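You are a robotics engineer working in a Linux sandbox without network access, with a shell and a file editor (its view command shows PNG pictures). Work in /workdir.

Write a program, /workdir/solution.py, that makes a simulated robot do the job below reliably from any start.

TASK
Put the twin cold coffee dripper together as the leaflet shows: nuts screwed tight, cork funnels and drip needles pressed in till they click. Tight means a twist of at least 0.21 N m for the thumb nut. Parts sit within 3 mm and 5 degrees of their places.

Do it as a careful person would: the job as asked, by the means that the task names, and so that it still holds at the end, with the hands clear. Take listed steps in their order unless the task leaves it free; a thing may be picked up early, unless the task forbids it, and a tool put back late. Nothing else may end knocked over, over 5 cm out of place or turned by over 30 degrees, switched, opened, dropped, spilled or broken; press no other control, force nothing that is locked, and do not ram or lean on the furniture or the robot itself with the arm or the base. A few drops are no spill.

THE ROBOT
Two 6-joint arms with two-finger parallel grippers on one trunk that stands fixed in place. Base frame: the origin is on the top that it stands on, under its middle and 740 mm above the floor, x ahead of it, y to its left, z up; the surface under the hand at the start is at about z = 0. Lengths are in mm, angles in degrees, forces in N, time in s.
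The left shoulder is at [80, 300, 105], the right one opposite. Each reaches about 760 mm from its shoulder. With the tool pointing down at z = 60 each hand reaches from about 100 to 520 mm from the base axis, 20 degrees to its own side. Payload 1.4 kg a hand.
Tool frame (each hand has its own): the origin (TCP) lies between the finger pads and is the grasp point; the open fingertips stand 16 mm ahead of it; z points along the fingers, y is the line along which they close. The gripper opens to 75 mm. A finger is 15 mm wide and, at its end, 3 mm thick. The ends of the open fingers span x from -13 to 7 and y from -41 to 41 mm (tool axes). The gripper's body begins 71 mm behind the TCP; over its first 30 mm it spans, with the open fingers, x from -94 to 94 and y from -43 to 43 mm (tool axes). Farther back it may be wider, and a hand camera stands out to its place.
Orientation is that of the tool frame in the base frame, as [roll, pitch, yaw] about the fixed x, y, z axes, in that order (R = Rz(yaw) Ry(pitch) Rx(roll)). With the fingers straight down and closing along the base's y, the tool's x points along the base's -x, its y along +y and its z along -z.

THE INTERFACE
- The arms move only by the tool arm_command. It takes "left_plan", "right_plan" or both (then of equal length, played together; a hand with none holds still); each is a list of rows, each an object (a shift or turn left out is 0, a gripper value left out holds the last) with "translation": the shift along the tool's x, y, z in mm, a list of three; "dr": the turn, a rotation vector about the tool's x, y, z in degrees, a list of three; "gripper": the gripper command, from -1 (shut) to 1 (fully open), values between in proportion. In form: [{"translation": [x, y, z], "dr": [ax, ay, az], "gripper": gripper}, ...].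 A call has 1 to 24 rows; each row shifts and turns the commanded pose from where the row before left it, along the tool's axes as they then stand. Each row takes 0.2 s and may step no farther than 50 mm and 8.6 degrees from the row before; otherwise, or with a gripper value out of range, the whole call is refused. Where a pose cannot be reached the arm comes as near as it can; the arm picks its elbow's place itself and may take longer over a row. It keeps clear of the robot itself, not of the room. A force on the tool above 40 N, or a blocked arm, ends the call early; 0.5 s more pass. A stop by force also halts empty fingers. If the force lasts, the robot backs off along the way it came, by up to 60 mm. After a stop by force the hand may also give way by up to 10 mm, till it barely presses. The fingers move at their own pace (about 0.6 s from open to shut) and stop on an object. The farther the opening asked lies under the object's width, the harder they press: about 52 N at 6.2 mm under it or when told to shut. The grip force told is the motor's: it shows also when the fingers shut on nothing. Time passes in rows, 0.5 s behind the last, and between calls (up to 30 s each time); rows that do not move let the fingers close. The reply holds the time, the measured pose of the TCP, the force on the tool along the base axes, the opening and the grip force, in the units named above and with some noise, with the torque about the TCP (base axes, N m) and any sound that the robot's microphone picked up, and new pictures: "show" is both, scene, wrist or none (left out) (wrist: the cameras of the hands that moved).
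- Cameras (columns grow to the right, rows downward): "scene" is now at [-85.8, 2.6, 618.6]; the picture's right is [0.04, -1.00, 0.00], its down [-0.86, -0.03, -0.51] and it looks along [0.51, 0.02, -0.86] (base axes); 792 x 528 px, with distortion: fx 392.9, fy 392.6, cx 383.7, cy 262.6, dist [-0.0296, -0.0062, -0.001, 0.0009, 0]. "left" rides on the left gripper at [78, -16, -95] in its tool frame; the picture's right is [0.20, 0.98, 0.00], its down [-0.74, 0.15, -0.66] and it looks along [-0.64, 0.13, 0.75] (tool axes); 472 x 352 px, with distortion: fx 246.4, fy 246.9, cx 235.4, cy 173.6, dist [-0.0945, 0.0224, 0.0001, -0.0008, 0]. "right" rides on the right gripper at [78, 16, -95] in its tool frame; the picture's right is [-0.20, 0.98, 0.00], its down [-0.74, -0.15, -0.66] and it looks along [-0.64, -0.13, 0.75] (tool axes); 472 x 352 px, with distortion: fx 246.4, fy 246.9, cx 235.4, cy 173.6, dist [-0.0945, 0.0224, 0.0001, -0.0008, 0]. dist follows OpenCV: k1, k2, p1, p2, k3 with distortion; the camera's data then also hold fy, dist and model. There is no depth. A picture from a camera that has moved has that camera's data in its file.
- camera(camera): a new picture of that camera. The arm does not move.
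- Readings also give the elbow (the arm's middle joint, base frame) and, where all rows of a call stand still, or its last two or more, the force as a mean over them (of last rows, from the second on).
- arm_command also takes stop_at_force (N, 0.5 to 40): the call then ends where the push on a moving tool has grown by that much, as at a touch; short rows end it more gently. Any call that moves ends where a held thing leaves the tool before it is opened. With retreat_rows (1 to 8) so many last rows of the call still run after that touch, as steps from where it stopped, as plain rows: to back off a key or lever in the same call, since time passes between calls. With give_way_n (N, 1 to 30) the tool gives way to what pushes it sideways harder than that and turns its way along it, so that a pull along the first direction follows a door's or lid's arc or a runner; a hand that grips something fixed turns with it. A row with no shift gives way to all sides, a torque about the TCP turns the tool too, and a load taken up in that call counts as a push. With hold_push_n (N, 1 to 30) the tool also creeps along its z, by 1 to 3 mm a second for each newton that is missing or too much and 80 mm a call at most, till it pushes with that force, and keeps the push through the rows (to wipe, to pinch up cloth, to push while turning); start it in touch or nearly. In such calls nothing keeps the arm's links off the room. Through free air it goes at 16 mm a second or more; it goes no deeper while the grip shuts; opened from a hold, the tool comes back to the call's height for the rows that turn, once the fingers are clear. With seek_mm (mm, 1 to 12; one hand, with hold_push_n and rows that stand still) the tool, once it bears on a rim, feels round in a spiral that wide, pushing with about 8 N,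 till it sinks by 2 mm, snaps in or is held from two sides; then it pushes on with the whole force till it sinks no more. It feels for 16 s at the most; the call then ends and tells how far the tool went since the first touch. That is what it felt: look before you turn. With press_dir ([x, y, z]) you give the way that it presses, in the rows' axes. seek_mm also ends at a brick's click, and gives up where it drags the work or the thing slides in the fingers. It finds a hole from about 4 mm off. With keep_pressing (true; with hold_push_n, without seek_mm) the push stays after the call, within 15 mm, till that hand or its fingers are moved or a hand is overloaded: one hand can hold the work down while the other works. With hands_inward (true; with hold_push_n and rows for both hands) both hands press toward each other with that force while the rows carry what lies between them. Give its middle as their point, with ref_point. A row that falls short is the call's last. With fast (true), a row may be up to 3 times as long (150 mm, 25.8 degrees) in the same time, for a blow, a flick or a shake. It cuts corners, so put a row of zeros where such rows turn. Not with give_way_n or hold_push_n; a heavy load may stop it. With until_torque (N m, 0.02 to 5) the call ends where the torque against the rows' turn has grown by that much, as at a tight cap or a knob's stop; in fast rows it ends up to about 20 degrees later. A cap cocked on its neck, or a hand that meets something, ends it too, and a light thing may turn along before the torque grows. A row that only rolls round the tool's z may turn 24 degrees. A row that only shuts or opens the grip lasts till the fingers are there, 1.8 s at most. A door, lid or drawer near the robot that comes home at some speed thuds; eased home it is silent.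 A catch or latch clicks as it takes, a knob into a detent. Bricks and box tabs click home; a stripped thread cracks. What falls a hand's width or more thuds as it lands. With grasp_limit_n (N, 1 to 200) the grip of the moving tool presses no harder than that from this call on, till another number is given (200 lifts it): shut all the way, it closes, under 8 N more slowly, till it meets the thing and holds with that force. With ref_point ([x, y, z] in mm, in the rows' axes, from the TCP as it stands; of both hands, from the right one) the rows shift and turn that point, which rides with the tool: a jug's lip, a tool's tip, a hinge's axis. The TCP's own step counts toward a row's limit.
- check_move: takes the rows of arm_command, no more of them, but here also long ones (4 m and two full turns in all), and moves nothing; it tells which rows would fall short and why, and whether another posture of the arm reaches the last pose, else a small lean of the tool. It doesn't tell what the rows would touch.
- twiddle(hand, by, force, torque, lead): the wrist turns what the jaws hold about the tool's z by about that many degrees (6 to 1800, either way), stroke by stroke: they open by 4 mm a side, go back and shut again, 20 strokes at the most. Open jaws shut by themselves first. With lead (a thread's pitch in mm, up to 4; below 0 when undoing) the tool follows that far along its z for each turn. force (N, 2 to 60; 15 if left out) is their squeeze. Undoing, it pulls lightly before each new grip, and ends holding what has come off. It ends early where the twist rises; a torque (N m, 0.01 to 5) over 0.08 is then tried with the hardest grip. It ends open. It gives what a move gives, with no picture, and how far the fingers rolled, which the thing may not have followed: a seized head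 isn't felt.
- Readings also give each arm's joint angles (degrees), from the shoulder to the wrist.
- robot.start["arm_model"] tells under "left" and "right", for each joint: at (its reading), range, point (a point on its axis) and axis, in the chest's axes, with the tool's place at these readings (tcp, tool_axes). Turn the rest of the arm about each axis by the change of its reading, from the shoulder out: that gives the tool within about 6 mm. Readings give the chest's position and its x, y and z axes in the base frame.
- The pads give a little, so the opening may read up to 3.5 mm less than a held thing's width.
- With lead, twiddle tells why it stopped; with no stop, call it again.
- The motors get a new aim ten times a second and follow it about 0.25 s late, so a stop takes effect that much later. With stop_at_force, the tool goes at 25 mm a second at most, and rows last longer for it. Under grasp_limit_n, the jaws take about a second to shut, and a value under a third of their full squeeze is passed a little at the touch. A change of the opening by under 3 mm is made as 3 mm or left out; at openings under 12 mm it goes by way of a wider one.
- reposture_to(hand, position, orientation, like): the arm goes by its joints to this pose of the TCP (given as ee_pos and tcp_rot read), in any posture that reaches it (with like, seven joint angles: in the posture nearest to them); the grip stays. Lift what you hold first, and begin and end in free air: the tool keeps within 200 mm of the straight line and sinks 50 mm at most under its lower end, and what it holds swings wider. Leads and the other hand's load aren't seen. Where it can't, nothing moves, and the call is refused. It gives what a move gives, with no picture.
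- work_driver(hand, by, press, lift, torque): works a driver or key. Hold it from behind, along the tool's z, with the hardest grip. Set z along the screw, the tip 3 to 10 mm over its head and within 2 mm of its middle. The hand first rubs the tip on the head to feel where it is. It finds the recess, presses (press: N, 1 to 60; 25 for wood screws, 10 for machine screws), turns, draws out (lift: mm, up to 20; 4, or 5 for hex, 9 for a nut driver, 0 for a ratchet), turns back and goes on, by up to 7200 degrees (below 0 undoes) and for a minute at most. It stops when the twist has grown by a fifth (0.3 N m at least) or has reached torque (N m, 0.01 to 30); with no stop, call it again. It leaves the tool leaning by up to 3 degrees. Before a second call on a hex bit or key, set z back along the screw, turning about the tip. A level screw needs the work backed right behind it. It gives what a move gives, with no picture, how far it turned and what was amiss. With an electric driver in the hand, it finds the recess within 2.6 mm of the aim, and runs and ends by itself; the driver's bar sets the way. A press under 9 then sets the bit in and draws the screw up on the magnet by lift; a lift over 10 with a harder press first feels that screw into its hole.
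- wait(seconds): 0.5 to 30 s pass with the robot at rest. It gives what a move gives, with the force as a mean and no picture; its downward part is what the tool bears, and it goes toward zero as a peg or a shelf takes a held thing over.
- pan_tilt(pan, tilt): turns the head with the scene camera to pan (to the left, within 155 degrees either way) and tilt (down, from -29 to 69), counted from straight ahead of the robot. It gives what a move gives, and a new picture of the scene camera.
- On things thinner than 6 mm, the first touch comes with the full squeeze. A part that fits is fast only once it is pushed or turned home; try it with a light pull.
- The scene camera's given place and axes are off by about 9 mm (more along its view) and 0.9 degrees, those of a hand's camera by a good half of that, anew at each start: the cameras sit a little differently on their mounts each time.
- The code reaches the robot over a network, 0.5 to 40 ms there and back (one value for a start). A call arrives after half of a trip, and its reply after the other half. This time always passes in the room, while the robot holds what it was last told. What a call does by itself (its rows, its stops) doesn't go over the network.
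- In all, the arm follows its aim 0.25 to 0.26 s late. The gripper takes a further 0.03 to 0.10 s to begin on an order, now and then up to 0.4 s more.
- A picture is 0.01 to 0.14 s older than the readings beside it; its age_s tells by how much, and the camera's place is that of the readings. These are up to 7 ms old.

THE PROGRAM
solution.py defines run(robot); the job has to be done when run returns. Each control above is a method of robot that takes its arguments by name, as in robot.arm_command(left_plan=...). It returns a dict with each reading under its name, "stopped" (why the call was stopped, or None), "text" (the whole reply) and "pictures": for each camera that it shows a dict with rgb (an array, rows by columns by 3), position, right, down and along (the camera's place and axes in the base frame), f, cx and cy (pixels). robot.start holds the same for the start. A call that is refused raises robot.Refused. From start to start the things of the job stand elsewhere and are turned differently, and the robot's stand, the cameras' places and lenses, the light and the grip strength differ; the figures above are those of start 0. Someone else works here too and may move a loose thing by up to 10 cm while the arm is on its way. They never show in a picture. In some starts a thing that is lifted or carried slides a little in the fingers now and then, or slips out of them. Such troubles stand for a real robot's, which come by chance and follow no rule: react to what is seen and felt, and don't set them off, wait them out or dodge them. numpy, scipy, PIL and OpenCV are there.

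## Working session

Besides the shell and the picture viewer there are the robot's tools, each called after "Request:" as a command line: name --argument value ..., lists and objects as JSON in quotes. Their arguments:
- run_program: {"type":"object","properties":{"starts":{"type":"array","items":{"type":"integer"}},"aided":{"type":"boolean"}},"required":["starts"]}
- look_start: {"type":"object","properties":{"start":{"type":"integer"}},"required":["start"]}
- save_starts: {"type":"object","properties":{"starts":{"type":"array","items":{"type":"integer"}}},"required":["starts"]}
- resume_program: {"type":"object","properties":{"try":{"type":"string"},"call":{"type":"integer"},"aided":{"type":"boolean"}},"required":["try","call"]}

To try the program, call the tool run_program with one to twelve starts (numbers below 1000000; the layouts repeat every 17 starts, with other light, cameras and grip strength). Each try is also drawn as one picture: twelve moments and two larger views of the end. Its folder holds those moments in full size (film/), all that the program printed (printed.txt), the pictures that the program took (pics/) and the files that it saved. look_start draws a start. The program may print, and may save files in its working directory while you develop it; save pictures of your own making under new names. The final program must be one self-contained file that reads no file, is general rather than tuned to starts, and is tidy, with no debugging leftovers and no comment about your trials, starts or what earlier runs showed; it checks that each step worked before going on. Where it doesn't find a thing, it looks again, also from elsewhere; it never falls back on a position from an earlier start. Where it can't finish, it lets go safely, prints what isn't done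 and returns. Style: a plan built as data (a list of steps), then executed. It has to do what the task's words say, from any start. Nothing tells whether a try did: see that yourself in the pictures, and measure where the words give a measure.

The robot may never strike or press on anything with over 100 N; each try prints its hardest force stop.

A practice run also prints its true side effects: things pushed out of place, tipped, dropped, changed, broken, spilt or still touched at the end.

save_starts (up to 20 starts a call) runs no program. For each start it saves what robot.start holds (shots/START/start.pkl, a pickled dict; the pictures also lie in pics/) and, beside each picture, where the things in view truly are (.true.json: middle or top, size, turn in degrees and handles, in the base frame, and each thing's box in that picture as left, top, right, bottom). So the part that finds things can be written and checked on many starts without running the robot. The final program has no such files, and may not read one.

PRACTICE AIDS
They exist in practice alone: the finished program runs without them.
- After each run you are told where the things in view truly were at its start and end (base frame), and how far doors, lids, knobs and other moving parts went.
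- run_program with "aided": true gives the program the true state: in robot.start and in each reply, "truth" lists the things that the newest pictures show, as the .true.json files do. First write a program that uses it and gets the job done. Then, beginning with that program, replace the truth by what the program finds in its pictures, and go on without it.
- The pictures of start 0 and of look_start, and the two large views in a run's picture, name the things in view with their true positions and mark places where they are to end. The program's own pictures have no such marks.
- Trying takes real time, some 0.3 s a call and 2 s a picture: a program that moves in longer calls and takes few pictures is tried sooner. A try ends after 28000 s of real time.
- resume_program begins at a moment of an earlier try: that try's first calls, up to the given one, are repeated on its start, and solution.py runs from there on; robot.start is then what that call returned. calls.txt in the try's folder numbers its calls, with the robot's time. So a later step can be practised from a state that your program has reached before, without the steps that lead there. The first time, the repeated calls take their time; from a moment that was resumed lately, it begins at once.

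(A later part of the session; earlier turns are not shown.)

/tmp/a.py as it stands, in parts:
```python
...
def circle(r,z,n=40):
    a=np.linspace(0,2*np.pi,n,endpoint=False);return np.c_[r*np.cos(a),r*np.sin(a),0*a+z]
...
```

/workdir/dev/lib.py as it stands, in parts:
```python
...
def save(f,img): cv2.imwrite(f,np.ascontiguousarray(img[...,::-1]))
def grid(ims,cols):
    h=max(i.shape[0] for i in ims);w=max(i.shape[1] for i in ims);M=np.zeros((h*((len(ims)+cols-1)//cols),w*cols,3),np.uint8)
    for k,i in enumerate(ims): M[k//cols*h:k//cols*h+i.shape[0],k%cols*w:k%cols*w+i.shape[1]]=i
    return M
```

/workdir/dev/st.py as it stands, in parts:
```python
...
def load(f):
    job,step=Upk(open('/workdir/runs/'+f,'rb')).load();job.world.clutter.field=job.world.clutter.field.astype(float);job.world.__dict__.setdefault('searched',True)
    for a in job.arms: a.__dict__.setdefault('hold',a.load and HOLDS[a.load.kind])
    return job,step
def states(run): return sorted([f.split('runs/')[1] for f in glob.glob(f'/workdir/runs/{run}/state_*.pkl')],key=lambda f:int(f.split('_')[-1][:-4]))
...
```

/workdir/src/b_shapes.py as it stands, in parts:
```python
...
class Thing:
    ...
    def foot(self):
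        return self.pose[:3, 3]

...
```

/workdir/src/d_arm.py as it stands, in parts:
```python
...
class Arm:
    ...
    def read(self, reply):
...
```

```bash
cd /workdir; cat dev/sum.py; python3 dev/sum.py 047 2>&1 | cut -c1-220 | head -120
```

```text
import sys,glob,re
for f in sorted(glob.glob(f'/workdir/runs/{sys.argv[1]}*/log.txt'),key=lambda f:int(re.search(r'start(\d+)',f)[1])):
    L=open(f).read().splitlines();print('==',f.split('/')[-2],L[-1]);step='survey';cnt={}
    for l in L:
        if l.startswith('STEP'): step=' '.join(l.split()[1:-4]).replace('the ','')
        elif l.startswith(('TROUBLE','lost','SLID','CRASH','  REFUSED','NOTE')): print('   ',step,'|',l[:170])
        elif l.startswith('take') and l.split(']')[-2].split()[-1] in('0.','-0.') or l.startswith('take') and float(l.split()[-1])>5: print('   ',step,'| stage',l[:110])
        elif l.startswith('goal'): cnt[step]=cnt.get(step,0)+1
        elif l.startswith('  #') and 'heard' in l and 'snap' not in l: print('   ',step,'|',l[:150])
    many={k.rsplit(' ',1)[0]:v for k,v in cnt.items() if v>(2 if any(x in k for x in('tank','needle','lid')) else 1)}
    if many: print('    pecks',many)
== 047_start17 END sim 1327.4 real 2073 cpu 93 rss 333
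    fit right nut state_247.pkl | stage take nut [312.85 232.92   0.  ] left 42.17 10.0 -30.0 to [200. 200.   0.] 0.0
    fit right nut state_247.pkl | TROUBLE fit the right nut the right hand has come down on something
    fit left filter state_366.pkl | TROUBLE fit the left filter the left hand has come down on something
    fit left filter state_372.pkl | TROUBLE fit the left filter the left hand has come down on something
    fit left filter state_378.pkl | TROUBLE fit the left filter the left hand has come down on something
    fit right tank state_463.pkl | TROUBLE fit the right tank the right hand has come down on something
    fit right tank state_472.pkl | TROUBLE fit the right tank the right hand has come down on something
    fit left needle state_497.pkl | TROUBLE fit the left needle the left hand has come down on something
    fit left needle state_506.pkl | TROUBLE fit the left needle the left hand has come down on something
    fit left needle state_512.pkl | TROUBLE fit the left needle the left hand has come down on something
    fit left needle state_518.pkl | TROUBLE fit the left needle the left hand has come down on something
    fit left needle state_524.pkl | TROUBLE fit the left needle the left hand has come down on something
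    fit right needle state_565.pkl | TROUBLE fit the right needle the left hand has come down on something
    fit right needle state_574.pkl | TROUBLE fit the right needle the left hand has come down on something
    fit right needle state_580.pkl | TROUBLE fit the right needle the left hand has come down on something
    press right needle state_605.pkl |   #616 arm_command left t=1231.8 real=3.3 rows=4 F=[-0.3, 0.8, 0.1] w=33.7 {'heard': 'thud', 'stops so far': 1}
    fit right lid state_635.pkl | TROUBLE fit the right lid neither hand's camera gets a view of the lid
    pecks {'fit shelf': 4, 'fit left tank': 7, 'fit left needle': 3}
== 047_start18 END sim 597.3 real 761 cpu 135 rss 339
    fit right flask state_37.pkl | lost nut [203.39 307.16   0.  ]
    fit right cork state_103.pkl | lost cork [ 623.09 -221.06   -0.  ]
    fit right cork state_103.pkl | lost cork [ 621.69 -220.58   -0.  ]
    fit right cork state_103.pkl | lost cork [ 623.62 -222.16    0.  ]
    fit right cork state_103.pkl | lost cork [ 622.76 -221.77   -0.  ]
    fit right cork state_103.pkl | lost cork [ 621.77 -220.76   -0.  ]
    fit right cork state_103.pkl | TROUBLE fit the right cork there is no free way for the arm
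    fit right cork state_128.pkl | lost cork [ 623.32 -219.55    0.  ]
    fit right cork state_128.pkl | TROUBLE fit the right cork the fingers did not close on the cork
    fit right cork state_142.pkl | lost cork [ 624.7  -208.05    0.  ]
    fit right cork state_142.pkl | TROUBLE fit the right cork the right arm was stopped in row 3 (right hand): the force on the tool passed its limit at 40 N (the readings are from after the stop); the com
    fit right cork state_150.pkl | lost cork [ 625.21 -208.4     0.  ]
    fit right cork state_150.pkl | lost cork [ 624.96 -208.2     0.  ]
    fit right cork state_150.pkl | lost cork [ 623.81 -206.08    0.  ]
    fit right cork state_150.pkl | lost cork [ 624.57 -208.08    0.  ]
    fit right cork state_150.pkl | lost cork [ 624.37 -207.89   -0.  ]
    fit right cork state_150.pkl | stage take cork [ 624.06 -207.23   -0.  ] right 41.65 30.0 -20.0 to [140. -80.   0.] 0.0
    fit right cork state_150.pkl | TROUBLE fit the right cork the right hand has come down on something
    fit right cork state_178.pkl | TROUBLE fit the right cork there is no free way for the arm
    fit right cork state_180.pkl | TROUBLE fit the right cork there is no free way for the arm
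    fit right cork state_182.pkl | TROUBLE fit the right cork there is no free way for the arm
    fit right cork state_184.pkl | TROUBLE fit the right cork there is no free way for the arm
    pecks {'fit right flask': 3}
== 047_start19 END sim 381.3 real 470 cpu 84 rss 356
    fit right flask state_62.pkl | TROUBLE fit the right flask no flask is to be found
== 047_start20 END sim 487.3 real 685 cpu 111 rss 332
    fit right cork state_83.pkl | TROUBLE fit the right cork the left hand has come down on something
    fit left leg state_117.pkl | lost leg [363.85 379.23   8.  ]
    fit left leg state_117.pkl | TROUBLE fit the left leg the leg is not in its place
    fit left leg state_137.pkl | TROUBLE fit the left leg neither hand can get at the leg
    fit left leg state_159.pkl | TROUBLE fit the left leg neither hand can get at the leg
    fit left leg state_161.pkl | TROUBLE fit the left leg neither hand can get at the leg
    fit left leg state_163.pkl | TROUBLE fit the left leg neither hand can get at the leg
    fit left leg state_165.pkl | TROUBLE fit the left leg neither hand can get at the leg
    fit left leg state_167.pkl | TROUBLE fit the left leg neither hand can get at the leg
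    fit left leg state_169.pkl | TROUBLE fit the left leg neither hand can get at the leg
== 047_start21 END sim 1259.9 real 1854 cpu 88 rss 334
    fit shelf state_177.pkl | SLID [ 0.1  -2.05  0.39] 163.14
    fit shelf state_177.pkl | TROUBLE fit the shelf the shelf has slid in the fingers
    fit shelf state_199.pkl | SLID [-0.07 -0.37 -0.37] 54.84
    fit shelf state_199.pkl | TROUBLE fit the shelf the shelf has slid in the fingers
    fit left nut state_237.pkl | lost nut [150.74 142.73   0.  ]
    fit left nut state_237.pkl | TROUBLE fit the left nut the right hand has come down on something
    fit right nut state_318.pkl | stage take nut [ 59.08 171.     0.  ] left 38.95 20.0 -80.0 to [240. 240.   0.] 0.0
    fit right nut state_318.pkl | TROUBLE fit the right nut the right arm fell short
    fit right nut state_327.pkl | stage take nut [ 58.68 169.5    0.  ] left 40.26 20.0 -80.0 to [240. 240.   0.] 0.0
    fit right nut state_327.pkl | TROUBLE fit the right nut the right hand has come down on something
    fit right filter state_479.pkl | TROUBLE fit the right filter the right hand has come down on something
    fit right filter state_488.pkl | TROUBLE fit the right filter the right hand has come down on something
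    fit right filter state_494.pkl | TROUBLE fit the right filter the right hand has come down on something
    fit right tank state_550.pkl | TROUBLE fit the right tank the left hand has come down on something
    fit right tank state_559.pkl | TROUBLE fit the right tank the left hand has come down on something
    fit right tank state_565.pkl | TROUBLE fit the right tank the left hand has come down on something
    fit right tank state_571.pkl | TROUBLE fit the right tank the left hand has come down on something
    fit right tank state_577.pkl | TROUBLE fit the right tank the left hand has come down on something
    fit right tank state_583.pkl | TROUBLE fit the right tank the left hand has come down on something
    fit right tank state_589.pkl | TROUBLE fit the right tank the left hand has come down on something
    fit right tank state_595.pkl | TROUBLE fit the right tank the left hand has come down on something
    pecks {'fit right flask': 2, 'fit right leg': 5, 'fit left tank': 5}
== 047_start22 END sim 909.2 real 1203 cpu 146 rss 356
    fit left leg state_135.pkl | lost leg [372.11 395.33   8.  ]
    fit left leg state_135.pkl | TROUBLE fit the left leg the leg is not in its place
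    fit left leg state_154.pkl | stage take leg [371.4  395.06   8.14] left 41.88 10.0 0.8 to [140. 600.   0.] 0.0
    fit right leg state_189.pkl | lost leg [373.26 165.34   8.  ]
    fit right leg state_189.pkl | TROUBLE fit the right leg the leg is not in its place
    fit right leg state_208.pkl | stage take leg [377.72 158.94   7.78] left 41.66 12.0 0.55 to [140. 600.   0.] 0.0
    fit right leg state_208.pkl | lost leg [373.26 165.34   8.  ]
    fit right leg state_208.pkl | TROUBLE fit the right leg the leg is not in its place
    fit right leg state_259.pkl | stage take leg [372.92 164.37  12.98] left 41.66 13.0 0.17 to [140. 600.   0.] 0.0
    fit right leg state_259.pkl | SLID [  3.63  -1.2  -30.84] 28.18
    fit right leg state_259.pkl | lost leg [373.26 165.34   8.  ]
    fit right leg state_259.pkl | TROUBLE fit the right leg the leg is not in its place
    fit right leg state_305.pkl | TROUBLE fit the right leg no leg is to be found
    pecks {'fit right cork': 4, 'fit right leg': 2}
== 047_start23 END sim 796.9 real 1085 cpu 161 rss 356
    fit left flask state_20.pkl | SLID [ -1.56  -0.96 -13.15] 44.1
    fit left flask state_20.pkl | TROUBLE fit the left flask the flask has slid in the fingers
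    fit right flask state_52.pkl | TROUBLE fit the right flask the right hand has come down on something
    fit right flask state_58.pkl | TROUBLE fit the right flask the right arm was stopped in row 8 (right hand): the held thing left the tool; the commanded pose is now the measured one
    fit right flask state_58.pkl | lost flask [273.15 114.16  83.28]
    fit right flask state_66.pkl | TROUBLE fit the right flask the right hand has come down on something
    fit right flask state_73.pkl | TROUBLE fit the right flask the right hand has come down on something
    fit right flask state_79.pkl | TROUBLE fit the right flask the right hand has come down on something
    fit left cork state_104.pkl | lost cork [145.12 122.     0.  ]
    fit left leg state_166.pkl | lost leg [ 371.55 -112.46    8.  ]
    fit left leg state_166.pkl | TROUBLE fit the left leg the leg is not in its place
    fit left leg state_186.pkl | SLID [-14.92  -0.49   1.63] 18.64
    fit left leg state_186.pkl | TROUBLE fit the left leg the leg has slid in the fingers
    fit left leg state_242.pkl | lost leg [339.29 -19.63   0.  ]
    fit left leg state_242.pkl | TROUBLE fit the left leg no leg is to be found
== 047_start24 END sim 671.9 real 916 cpu 158 rss 348
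    fit right flask state_38.pkl | lost flask [ 309.78 -142.29    0.  ]
    fit right leg state_165.pkl | lost leg [370.26  52.47   8.  ]
    fit right leg state_165.pkl | TROUBLE fit the right leg the leg is not in its place
    fit right leg state_193.pkl | TROUBLE fit the right leg no leg is to be found
    pecks {'fit left cork': 3, 'fit left leg': 5, 'fit right leg': 2}
== 047_start25 END sim 1359.3 real 2117 cpu 95 rss 332
    fit right filter state_357.pkl | lost filter [ 620.47 -209.67    0.  ]
    fit right tank state_410.pkl | TROUBLE fit the right tank the tank does not go in
    fit left lid state_576.pkl | TROUBLE fit the left lid the left hand has come down on something
```

```bash
cd /workdir; cat dev/harness.py
```

```text
import pickle,time,sys,os,traceback
np.set_printoptions(precision=2,suppress=True,linewidth=250)
NAMES={'coffee flask':'flask','cork funnel':'cork','dripper leg':'leg','dripper shelf':'shelf','thumb nut':'nut','grounds cup':'cup','mesh filter':'filter','water tank':'tank','drip needle':'needle','tank lid':'lid'}
class Log:
    def __init__(s,r,n=0): s.r=r; s.start=r.start; s.Refused=r.Refused; s.f=open('log.txt','w'); s.n=n; s.k=0; s.t0=time.time(); s.truth=[]; s.clock=0; s.y0=0
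    def __getattr__(s,n):
        def f(**k):
            t=time.time()
            try: o=getattr(s.r,n)(**k)
            except s.r.Refused as e: s.say('  REFUSED',n,e);raise
            s.n+=1;s.clock=o.get('clock',s.clock)
            if o.get('pictures'): s.truth=o.get('truth',[])
            h='left' if 'left_plan' in k or k.get('hand')=='left' or k.get('camera')=='left' else 'right'
            extra={a:b for a,b in o.items() if not a.startswith(('left_','right_','chest','head','text','truth','pictures','clock','left joints','right joints')) and b is not None}
            s.say(f"  #{s.n} {n} {h} t={o.get('clock')} real={time.time()-t:.1f} rows={len(k.get(h+'_plan',[]))} F={o.get(h+'_contact_force')} w={o.get(h+'_grip_width')} {extra or ''}")
            return o
        return f
    def say(s,*a): print(*[round(x,2) if isinstance(x,float) else x for x in a],file=s.f,flush=True)
def draw(view,things,others=None,S=2,col=(0,255,0),img=None):
    if img is None: img=cv2.resize(view.rgb,None,fx=S,fy=S,interpolation=cv2.INTER_CUBIC)
    for t in things:
        P,_=view.visible_edges(t,things if others is None else others,5)
        for u in view.project(P): cv2.circle(img,tuple(np.round(((u+.5)*S-.5)*8).astype(int)),7,col,-1,cv2.LINE_AA,3)
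    return img
class Pk(pickle.Pickler):
    def persistent_id(s,o):
        if o is LOG: return ('log',)
        if isinstance(o,type) and globals().get(o.__name__) is o and o.__module__==Thing.__module__: return ('cls',o.__name__)
        if isinstance(o,Shape):
            for k,v in SHAPES.items():
                if v is o: return ('shape',k)
        if isinstance(o,View): return ('none',)
class Upk(pickle.Unpickler):
    def persistent_load(s,p): return LOG if p[0]=='log' else globals()[p[1]] if p[0]=='cls' else SHAPES[p[1]] if p[0]=='shape' else None
def DEV(tag,*a):
    if tag=='view':
        name,view,things,others=a;LOG.k+=1;f=f'v{LOG.k:03d}_{name}.jpg';cv2.imwrite(f,np.ascontiguousarray(draw(view,things,others)[...,::-1]),[1,88]);LOG.say('   pic',f)
    elif tag=='truth':
        arm,th=a;c=[t for t in LOG.truth if NAMES.get(t['name'])==th.kind];mid=apply(th.pose,[0,0,th.shape.height/2])
        if c:
            t=min(c,key=lambda t:norm(np.array(t['centre'])-mid));LOG.say('   truth',th.kind,t['centre'],t['foot_top_z'],'tilt',t['tilt'],'yaw',t['yaw'],'| believed-true',mid[:2]-t['centre'][:2],round(th.foot[2]-t['foot_top_z'][0],1),'tilt',round(tilt_of(th.pose),1))
    elif tag=='world':
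        LOG.y0=a[0].world.base.foot[1]
        for t in a[0].world.things: LOG.say('   thing',t.kind,t.foot,round(yaw_of(t.pose),1))
        for x in a[0].arms: LOG.say('   errors',x.name,x.errors)
    elif tag=='step':
        job,step=a;f=f'state_{LOG.n}.pkl';c=job.world.clutter;c.field=c.field.astype(np.float16);Pk(open(f,'wb')).dump((job,step));c.field=c.field.astype(float)
        LOG.say('STEP',str(step),f,'sim',LOG.clock,'real',round(time.time()-LOG.t0))
    else: LOG.say(tag,*a)
_run=run
def run(robot):
    global LOG
    conf=eval(open('/workdir/dev/conf.txt').read());LOG=Log(robot)
    try:
        if isinstance(conf.get('resume'),list):
            clock=lambda f:float([l for l in open('/workdir/runs/'+f.split('/')[0]+'/log.txt') if l.startswith('STEP') and f.split('/')[1] in l][0].split()[-3])
            conf['resume']=min(conf['resume'],key=lambda f:abs(clock(f)-robot.start['clock']))
        if conf.get('resume'):
            LOG.n=int(conf['resume'].split('_')[-1][:-4]);job,step=Upk(open('/workdir/runs/'+conf['resume'],'rb')).load();job.world.clutter.field=job.world.clutter.field.astype(float);job.world.__dict__.setdefault('searched',job.world.lost_at is None)
            for a in job.arms: a.__dict__.setdefault('hold',a.load and HOLDS[a.load.kind])
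            plan=build_plan();plan=plan[plan.index(step):][:conf.get('steps',99)]
            if conf.get('exp'): exec(open('/workdir/dev/'+conf['exp']).read(),dict(globals(),job=job,step=step))
            else:
                for st in plan: job.attempt(st)
                job.withdraw()
        else:
            if conf.get('steps'):
                full=build_plan();globals()['build_plan']=lambda:full[:conf['steps']]
            LOG.say('cwd',os.getcwd());dice=np.random.default_rng(int(abs(robot.start['left_ee_pos'][0])*10+abs(robot.start['right_ee_pos'][2])*1e4))
            if dice.random()<conf.get('inspect',0):
                old=Job.seems_seated;Job.seems_seated=lambda *a:old(*a) and False
            _run(LOG)
    except Exception: LOG.say('CRASH',traceback.format_exc());print('CRASH',traceback.format_exc()[-300:])
    if not conf.get('resume'): LOG.pan_tilt(pan=float(np.degrees(np.arctan2(LOG.y0,450))),tilt=48.)
    LOG.say('FINAL',[(NAMES.get(t['name'],t['name']),t['centre'],t['tilt']) for t in LOG.truth])
    LOG.say('END sim',LOG.clock,'real',round(time.time()-LOG.t0),'cpu',round(time.process_time()),'rss',__import__('resource').getrusage(0).ru_maxrss//1024)
```

```bash
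cd /workdir; grep -n "" runs/047_start23/log.txt | sed -n '/state_52/,/state_104/p' | grep -v "pic v" | cut -c1-230 | head -110
```

```text
196:STEP fit the right flask state_52.pkl sim 160.9 real 259
197:take flask [293.81 157.37  -0.  ] right 51.97 38.0 70.0 to [ 370.42 -277.46   19.  ] 0.0
198:route 1 [61.51 12.77 84.61 42.03 -5.9  -9.23]
199:  #53 arm_command right t=166.5 real=4.6 rows=12 F=[-2.2, -2.9, -1.8] w=74.9 
200:review flask [293.81 157.37  -0.  ] [ 1.33 -1.13 -0.  ] 0.29
201:review tank [462.18 100.16   0.  ] [-2.42 -2.68  0.  ] 0.62
203:  #54 arm_command right t=169.0 real=2.6 rows=8 F=[-0.2, -3.0, -1.1] w=74.9 
204:review flask [295.14 156.23  -0.  ] [-2.72  0.39  0.  ] 0.24
205:pinpoint [-0.61 -1.25  0.57]
207:   truth flask [292.0, 150.0, 36.0] [0.0, 72.0] tilt 0 yaw -19.0 | believed-true [-0.18  5.38] 0.6 tilt 0.0
208:  #55 arm_command right t=170.6 real=1.2 rows=4 F=[-0.6, -1.9, 1.6] w=74.9 
209:settle [ 1.08 -0.   10.5 ] [-0.6, -1.9, 1.6]
210:TROUBLE fit the right flask the right hand has come down on something
211:  #56 reposture_to right t=171.3 real=1.4 rows=0 F=[-1.4, -3.3, -0.3] w=74.9 
212:  #57 arm_command right t=172.7 real=1.0 rows=4 F=[-0.2, 0.1, 0.1] w=74.9 
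213:  #58 arm_command right t=175.2 real=2.8 rows=10 F=[0.8, 3.2, 2.4] w=74.9 
214:STEP fit the right flask state_58.pkl sim 175.2 real 274
215:take flask [292.42 156.63  -0.  ] right 51.66 45.0 60.0 to [ 370.42 -277.46   19.  ] 0.0
216:route 1 [65.76  2.45 99.97 29.76  3.39  1.61]
217:  #59 arm_command right t=177.2 real=2.0 rows=4 F=[2.0, 2.6, 1.6] w=74.9 
218:review flask [292.42 156.63  -0.  ] [ 0.45 -1.66  0.  ] 0.35
219:review tank [459.77  97.48   0.  ] [-0.91  0.72  0.  ] 0.56
221:  #60 arm_command right t=179.7 real=2.5 rows=8 F=[-1.2, -2.6, -0.6] w=74.9 
222:review flask [292.87 154.97  -0.  ] [5.05 4.94 0.  ] 0.22
223:pinpoint [ 0.22  0.25 -0.35]
225:   truth flask [292.0, 150.0, 36.0] [0.0, 72.0] tilt 0 yaw -19.0 | believed-true [ 6.14 10.16] -0.4 tilt 0.0
226:  #61 arm_command right t=181.3 real=1.4 rows=4 F=[0.4, 3.0, 2.0] w=74.9 
227:settle [-0.38  1.33  7.34] [0.4, 3.0, 2.0]
228:  #62 arm_command right t=182.1 real=0.7 rows=1 F=[-1.0, -0.7, 1.8] w=74.9 
229:settle [-0.62  0.29  0.07] [-1.0, -0.7, 1.8]
230:  #63 arm_command right t=183.8 real=2.5 rows=5 F=[-0.6, -1.6, -0.1] w=52.6 
231:gripped 52.6 [-1.16 -0.75 -0.67  0.12  0.25 -0.11]
232:  #64 arm_command right t=186.0 real=3.8 rows=11 F=[3.0, 1.4, -0.9] w=0.0 {'stopped': 'stopped in row 8 (right hand): the held thing left the tool; the commanded pose is now the measured one', 'stopped in row 8 (right hand)': 
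233:TROUBLE fit the right flask the right arm was stopped in row 8 (right hand): the held thing left the tool; the commanded pose is now the measured one
234:  #65 reposture_to right t=186.7 real=0.8 rows=0 F=[0.1, 0.0, 0.0] w=0.0 
235:lost flask [273.15 114.16  83.28]
236:  #66 arm_command right t=188.2 real=1.2 rows=4 F=[0.9, -0.6, 0.7] w=34.1 
237:STEP fit the right flask state_66.pkl sim 188.2 real 290
238:search ['flask'] [273.27 114.46  15.  ]
239:route 2 [ 51.5    8.9   93.81  53.01 -17.84 108.06]
240:  #67 arm_command right t=195.8 real=5.1 rows=21 F=[-2.1, -2.1, -2.3] w=74.6 
241:found flask [305.31 153.12   0.  ] 0.38
243:take flask [305.31 153.12   0.  ] right 51.39 22.0 60.0 to [ 370.42 -277.46   19.  ] 0.0
244:route 1 [62.71 42.67 34.01 78.56  0.41 -0.07]
245:  #68 arm_command right t=200.5 real=4.3 rows=18 F=[-2.3, -4.1, -2.3] w=74.6 
246:review flask [305.31 153.12   0.  ] [-0.35  2.28  0.  ] 0.28
247:review tank [458.86  98.2    0.  ] [1.45 1.11 0.  ] 0.6
249:  #69 arm_command right t=203.0 real=2.4 rows=8 F=[0.4, -0.1, 1.7] w=74.6 
250:review flask [304.96 155.4    0.  ] [ 0.67 -0.87  0.  ] 0.29
251:pinpoint [-0.98  0.1  -0.71]
253:   truth flask [303.0, 150.0, 36.0] [0.0, 72.0] tilt 0 yaw -18.0 | believed-true [1.65 4.63] -0.7 tilt 0.0
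254:  #70 arm_command right t=204.6 real=1.5 rows=4 F=[-0.9, -1.8, 6.0] w=74.6 
255:settle [ 1.67 -3.5  18.19] [-0.9, -1.8, 6.0]
256:TROUBLE fit the right flask the right hand has come down on something
257:  #71 reposture_to right t=205.3 real=0.7 rows=0 F=[-1.1, -2.0, -0.4] w=74.6 
258:  #72 arm_command right t=206.7 real=1.1 rows=4 F=[-0.4, 0.2, 0.5] w=74.6 
259:  #73 arm_command right t=208.8 real=3.2 rows=8 F=[-0.2, 0.1, -1.1] w=74.6 
260:STEP fit the right flask state_73.pkl sim 208.8 real 313
261:take flask [305.63 154.53   0.  ] right 50.53 22.0 100.0 to [ 370.42 -277.46   19.  ] 0.0
262:route 1 [ 57.82  27.97  60.29  62.32 -15.59 -42.47]
263:  #74 arm_command right t=211.3 real=2.6 rows=8 F=[1.7, 4.7, 1.8] w=74.6 
264:review flask [305.63 154.53   0.  ] [0.64 1.38 0.  ] 0.35
266:  #75 arm_command right t=213.6 real=2.3 rows=8 F=[-3.8, -10.4, 6.6] w=74.4 
267:review flask [306.27 155.91   0.  ] [-4.04 -1.2   0.  ] 0.31
268:pinpoint [-0.09  0.35 -0.61]
270:   truth flask [303.0, 150.0, 36.0] [0.0, 72.0] tilt 0 yaw -18.0 | believed-true [-0.85  5.07] -0.6 tilt 0.0
271:  #76 arm_command right t=215.3 real=1.3 rows=4 F=[-1.7, -6.8, 18.5] w=74.4 
272:settle [  6.61 -14.64  62.55] [-1.7, -6.8, 18.5]
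273:TROUBLE fit the right flask the right hand has come down on something
274:  #77 reposture_to right t=216.1 real=0.7 rows=0 F=[2.7, 5.1, 1.9] w=74.6 
275:  #78 arm_command right t=217.4 real=1.9 rows=4 F=[-0.4, -1.5, -0.8] w=74.6 
276:  #79 arm_command right t=219.0 real=1.8 rows=5 F=[2.0, 3.8, 1.3] w=74.6 
277:STEP fit the right flask state_79.pkl sim 219.0 real 325
278:take flask [302.24 154.71   0.  ] right 51.78 30.0 100.0 to [ 370.42 -277.46   19.  ] 0.0
279:route 1 [ 55.32  35.32  47.91  71.81 -21.27 -43.18]
280:  #80 arm_command right t=220.7 real=1.9 rows=3 F=[-5.2, -7.1, -4.4] w=74.6 
281:review flask [302.24 154.71   0.  ] [ 2.13 -0.81  0.  ] 0.37
283:  #81 arm_command right t=223.1 real=2.4 rows=8 F=[0.7, -4.1, 11.6] w=74.4 
284:review flask [304.36 153.9    0.  ] [-1.73  2.48  0.  ] 0.34
285:pinpoint [ 0.04  2.39 -2.43]
287:   truth flask [303.0, 150.0, 36.0] [0.0, 72.0] tilt 0 yaw -18.0 | believed-true [-0.33  8.77] -2.4 tilt 0.0
288:  #82 arm_command right t=224.7 real=1.5 rows=4 F=[-2.7, -9.1, 19.7] w=74.2 
289:settle [  7.64 -18.16  61.09] [-2.7, -9.1, 19.7]
290:TROUBLE fit the right flask the right hand has come down on something
291:  #83 reposture_to right t=225.5 real=0.7 rows=0 F=[2.0, 2.6, 1.5] w=74.6 
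292:  #84 arm_command right t=226.8 real=0.9 rows=4 F=[0.3, -0.5, 1.3] w=74.6 
293:  #85 arm_command right t=228.3 real=1.6 rows=5 F=[-1.2, -1.0, -1.1] w=74.6 
294:STEP fit the right flask state_85.pkl sim 228.3 real 335
295:take flask [302.63 156.38   0.  ] right 51.52 45.0 60.0 to [ 370.42 -277.46   19.  ] 0.0
296:route 2 [64.18  3.33 99.05 29.72  2.28  0.49]
297:  #86 arm_command right t=231.6 real=2.8 rows=11 F=[1.8, 2.2, 1.0] w=74.6 
298:review flask [302.63 156.38   0.  ] [ 1.48 -1.32  0.  ] 0.3
299:review tank [460.31  99.31   0.  ] [-1.06 -1.42  0.  ] 0.53
301:  #87 arm_command right t=234.1 real=2.3 rows=8 F=[-2.2, -4.2, -0.4] w=74.6 
302:review flask [304.11 155.07   0.  ] [3.88 0.05 0.  ] 0.29
303:pinpoint [-1.67 -1.78  0.75]
305:   truth flask [303.0, 150.0, 36.0] [0.0, 72.0] tilt 0 yaw -18.0 | believed-true [3.33 3.34] 0.8 tilt 0.0
306:  #88 arm_command right t=235.8 real=1.3 rows=4 F=[0.2, 0.0, 2.3] w=74.6 
307:settle [-0.66  0.52  7.97] [0.2, 0.0, 2.3]
308:  #89 arm_command right t=236.5 real=0.7 rows=1 F=[0.8, 1.5, 1.5] w=74.6 
309:settle [-0.27  0.85 -0.57] [0.8, 1.5, 1.5]
310:  #90 arm_command right t=238.2 real=1.8 rows=5 F=[-0.7, -0.8, 2.0] w=52.8 
311:gripped 52.8 [ 0.29 -0.39 -0.97  0.1   0.25  0.03]
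312:  #91 arm_command right t=241.0 real=4.0 rows=11 F=[2.2, 2.9, 0.6] w=52.8 
313:inhand [ 0.31 -0.18  0.07  0.18  0.64  0.  ] 62.46 [ 1.88  0.15 -0.01  0.06  3.29 -0.  ] 46.72
314:   truth flask [266.0, 80.0, 133.0] [96.0, 170.0] tilt 2 yaw -18.0 | believed-true [1.9  4.57] 2.6 tilt 1.6
316:bring 29.3 -0.39
317:route 1 [  9.07 -41.96 129.    45.44   6.16   4.1 ]
318:  #92 arm_command right t=244.6 real=5.6 rows=14 F=[0.6, 0.3, 0.5] w=52.8 
319:inhand [ 1.15 -0.03  0.15  0.1   1.86 -0.  ] 63.22 [ 1.8   0.13  0.1   0.08  3.67 -0.  ] 42.95
```

```bash
cd /workdir; ls runs/047_start23 | head -30; ls runs/047_start23/film; grep -n "thing " runs/047_start23/log.txt; grep errors runs/047_start23/log.txt
```

```text
calls.txt
film
film.png
log.txt
pics
printed.txt
solution.py
state_104.pkl
state_126.pkl
state_139.pkl
state_156.pkl
state_166.pkl
state_186.pkl
state_20.pkl
state_242.pkl
state_36.pkl
state_52.pkl
state_58.pkl
state_66.pkl
state_73.pkl
state_79.pkl
state_85.pkl
v001_overview.jpg
v002_calibration.jpg
v003_calibration.jpg
v004_calibration.jpg
v005_calibration.jpg
v006_calibration.jpg
v007_calibration.jpg
v008_approach.jpg
00_0s.png
01_18s.png
02_72s.png
03_110s.png
04_141s.png
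05_207s.png
06_258s.png
07_368s.png
08_463s.png
09_562s.png
10_780s.png
11_797s.png
60:   thing base [ 370.76 -227.46   -0.  ] -0.4
61:   thing shelf [ 245.67 -226.81   12.  ] -0.4
62:   thing leg rack [ 491.87 -228.42    0.  ] -0.3
63:   thing leg [ 491.   -178.55    4.  ] -0.1
64:   thing leg [ 490.27 -278.3     4.  ] -0.3
65:   thing needle rack [ 229.17 -441.94   -0.  ] -0.4
66:   thing needle [ 229.35 -413.98    8.  ] -0.8
67:   thing needle [ 229.08 -470.01    8.  ] -0.8
68:   thing tank [463.05  98.69   0.  ] 0.0
69:   thing tank [ 629.52 -534.6     0.  ] -0.0
70:   thing cork [147.62 119.1    0.  ] 0.0
71:   thing cork [ 338.82 -477.47   -0.  ] -0.0
72:   thing filter [ 123.02 -175.16   -0.  ] -0.0
73:   thing filter [ 486.89 -445.63    0.  ] -0.0
74:   thing lid [ 486.13 -369.43    0.  ] -0.0
75:   thing lid [437.68 -16.24   0.  ] 0.0
76:   thing flask [295.34 153.66  -0.  ] 0.0
77:   thing cup [290.14  57.74  -0.  ] 0.0
78:   thing cup [ 461.5  -525.85    0.  ] 0.0
79:   thing nut [158.64 -23.79  -0.  ] 0.0
80:   thing nut [234.09 -25.69  -0.  ] 0.0
81:   thing flask [ 100.15 -518.26    0.  ] 0.0
232:  #64 arm_command right t=186.0 real=3.8 rows=11 F=[3.0, 1.4, -0.9] w=0.0 {'stopped': 'stopped in row 8 (right hand): the held thing left the tool; the commanded pose is now the measured one', 'stopped in row 8 (right hand)': 'the held thing left the tool; the commanded pose is now the measured one'}
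233:TROUBLE fit the right flask the right arm was stopped in row 8 (right hand): the held thing left the tool; the commanded pose is now the measured one
   errors right [-0.19 -0.18 -0.01  1.99  0.38  2.33  8.36  3.14 -0.13  0.08 -0.17 -0.12 -0.01 -0.    0.02 -0.06  0.16  0.22  0.76]
   errors left [-0.34 -0.34  0.01 -0.23 -1.63 -1.19  2.56  2.7   1.4   0.11 -0.14 -0.22 -0.02  0.   -0.01 -0.08 -0.05 -0.42  1.74]
```

```bash
cd /workdir; grep -n "" runs/047_start23/log.txt | sed -n '243,292p' | grep "pic v"; cat dev/mont.py | head -20
```

```text
248:   pic v029_approach.jpg
252:   pic v030_look.jpg
265:   pic v031_approach.jpg
269:   pic v032_look.jpg
282:   pic v033_approach.jpg
286:   pic v034_look.jpg
import sys
from PIL import Image, ImageDraw
def mont(files,out,cols=3,scale=1.0):
    ims=[Image.open(f).convert('RGB') for f in files]
    ims=[i.resize((int(i.width*scale),int(i.height*scale)),Image.LANCZOS) for i in ims]
    w=max(i.width for i in ims);h=max(i.height for i in ims)
    M=Image.new('RGB',(w*cols,h*((len(ims)+cols-1)//cols)))
    for k,i in enumerate(ims):
        ImageDraw.Draw(i).text((3,3),files[k].split('/')[-1],fill=(255,0,255))
        M.paste(i,((k%cols)*w,(k//cols)*h))
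    M.save(out)
if __name__=='__main__': mont(sys.argv[4:],sys.argv[1],int(sys.argv[2]),float(sys.argv[3]))
```

```bash
cd /workdir/runs/047_start23; python3 ../../dev/mont.py /tmp/m.png 3 0.55 v029_approach.jpg v030_look.jpg film/05_207s.png v031_approach.jpg v032_look.jpg v034_look.jpg
```

```text
(no output)
```

View /tmp/m.png

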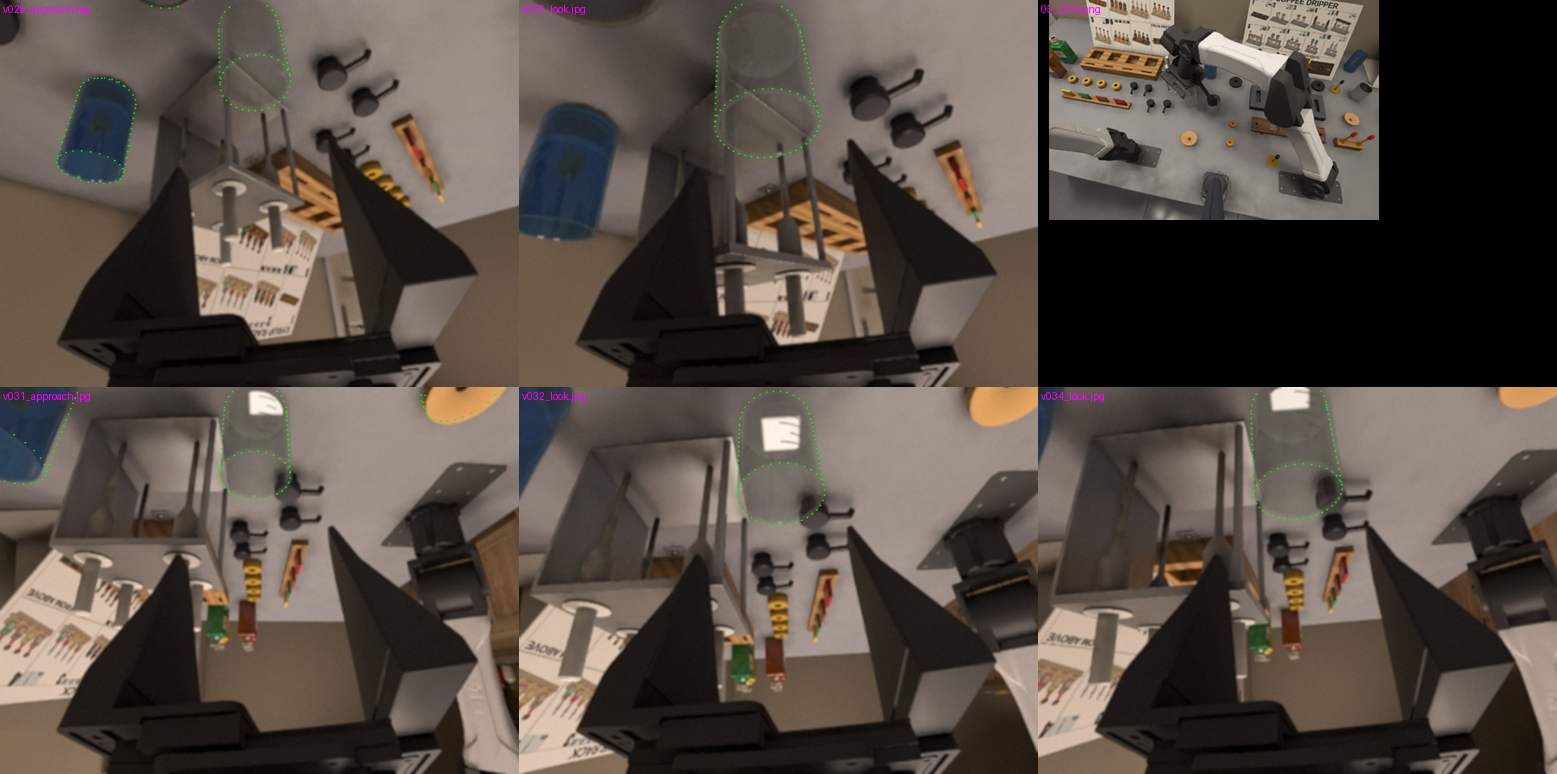

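```bash
cd /workdir; cat dev/st.py dev/lib.py | head -60; ls runs/047_start23/pics | head -12
```

```text
exec(open('/workdir/dev/inhand_data.py').read().split("if __name__")[0])
def load(f):
    job,step=Upk(open('/workdir/runs/'+f,'rb')).load();job.world.clutter.field=job.world.clutter.field.astype(float);job.world.__dict__.setdefault('searched',True)
    for a in job.arms: a.__dict__.setdefault('hold',a.load and HOLDS[a.load.kind])
    return job,step
def states(run): return sorted([f.split('runs/')[1] for f in glob.glob(f'/workdir/runs/{run}/state_*.pkl')],key=lambda f:int(f.split('_')[-1][:-4]))
RUNS=[f'039_start{k}' for k in (1,3,4,6,7)]+[f'043_start{k}' for k in (0,2,5,8,9,10,11,12,13,14,15,16)]
import glob,pickle,sys,time,json,os
def DEV(*a): pass
for _f in sorted(glob.glob('/workdir/src/[a-y]_*.py')): exec(compile(open(_f).read(),_f,'exec'))
np.set_printoptions(precision=2,suppress=True,linewidth=200)
NAMES={'coffee flask':'flask','cork funnel':'cork','dripper leg':'leg','dripper shelf':'shelf','thumb nut':'nut','grounds cup':'cup','mesh filter':'filter','water tank':'tank','drip needle':'needle','tank lid':'lid'}
class Fake:
    def __init__(s,start): s.start=start
def draw(view,things,others=None,S=2,col=(0,255,0),img=None):
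    if img is None: img=cv2.resize(view.rgb,None,fx=S,fy=S,interpolation=cv2.INTER_CUBIC)
    for t in things:
        P,_=view.visible_edges(t,things if others is None else others)
        for u in view.project(P): cv2.circle(img,tuple(np.round(((u+.5)*S-.5)*8).astype(int)),7,col,-1,cv2.LINE_AA,3)
    return img
def save(f,img): cv2.imwrite(f,np.ascontiguousarray(img[...,::-1]))
def grid(ims,cols):
    h=max(i.shape[0] for i in ims);w=max(i.shape[1] for i in ims);M=np.zeros((h*((len(ims)+cols-1)//cols),w*cols,3),np.uint8)
    for k,i in enumerate(ims): M[k//cols*h:k//cols*h+i.shape[0],k%cols*w:k%cols*w+i.shape[1]]=i
    return M
000_left.json
000_left.png
000_right.json
000_right.png
000_scene.json
000_scene.png
009_scene.json
009_scene.png
010_scene.json
010_scene.png
011_scene.json
011_scene.png
```

```bash
cd /workdir; export OMP_NUM_THREADS=1 OPENBLAS_NUM_THREADS=1; cat dev/inhand_data.py | head -30; cat > dev/cl1.py <<'E'
exec(open('/workdir/dev/st.py').read())
run=sys.argv[1]
job,step=load(states(run)[0]);c=job.world.clutter
H=((c.field<0).sum(-1)*10).astype(float)
img=cv2.applyColorMap(np.uint8(np.clip(H,0,250)),cv2.COLORMAP_JET)[::-1,::-1,::-1];img=cv2.resize(img,None,fx=5,fy=5,interpolation=0)
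for t in job.world.things: cv2.circle(img,(int((900-t.foot[1])/2),int((855-t.foot[0])/2)),8,(255,255,255),1)
sc=sorted(glob.glob(f'/workdir/runs/{run}/pics/*_scene.png'))[1:4]
save('/tmp/m.png',grid([img]+[cv2.imread(f)[...,::-1] for f in sc],2))
E
python3 dev/cl1.py 047_start23
```

```text
exec(open('/workdir/dev/lib.py').read())
import re
class Upk(pickle.Unpickler):
    def persistent_load(s,p): return None if p[0]=='log' else globals()[p[1]] if p[0]=='cls' else SHAPES[p[1]] if p[0]=='shape' else None
def nums(s): return np.array([float(x) for x in re.findall(r'-?\d+\.?\d*(?:e-?\d+)?',s)])
def picture(png):
    p=json.load(open(png[:-4]+'.json'));p['rgb']=cv2.imread(png)[...,::-1].copy();return p
_small={}
def small(f): return cv2.resize(cv2.imread(f),(59,44),interpolation=cv2.INTER_AREA).astype(np.float32)
def original(run,jpg):
    if run not in _small: _small[run]={f:small(f) for f in sorted(glob.glob(run+'/pics/*.png')) if 'scene' not in f}
    im=small(run+'/'+jpg);d={f:np.abs(im-p).mean() for f,p in _small[run].items()};b=min(d,key=d.get)
    return b if d[b]<2.5 else None
if __name__=='__main__':
  out=[]
  for run in sorted(sum([glob.glob(f'/workdir/runs/{p}_*') for p in sys.argv[1:]],[])):
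    L=open(run+'/log.txt').read().splitlines();st=sorted(glob.glob(run+'/state_*.pkl'))
    if not st: continue
    job,_=Upk(open(st[0],'rb')).load();mounts={a.name:a.mount for a in job.arms};carry=0
    for i,l in enumerate(L):
        if l.startswith('  #'):
            n=int(l.split()[0][1:]);m=re.search(r' w=([\d.]+)',l)
            if m: w=float(m[1])
        elif l.startswith('take '):
            kind=l.split()[1];t=l.split(']')[1].split();hand=t[0];lean=float(t[2]);hold=HOLDS[kind]
        elif l.startswith('gripped'):
            slip=nums(l)[1:];g0=nudge(slip*[1,0,1,0,1,0],hold.pads)@inv(hold.grasp(lean));g=g0;k=0;carry+=1;pecked=0
        elif l.startswith('lower'): pecked+=1
        elif l.startswith('inhand'):
            v=nums(l);err=None
```

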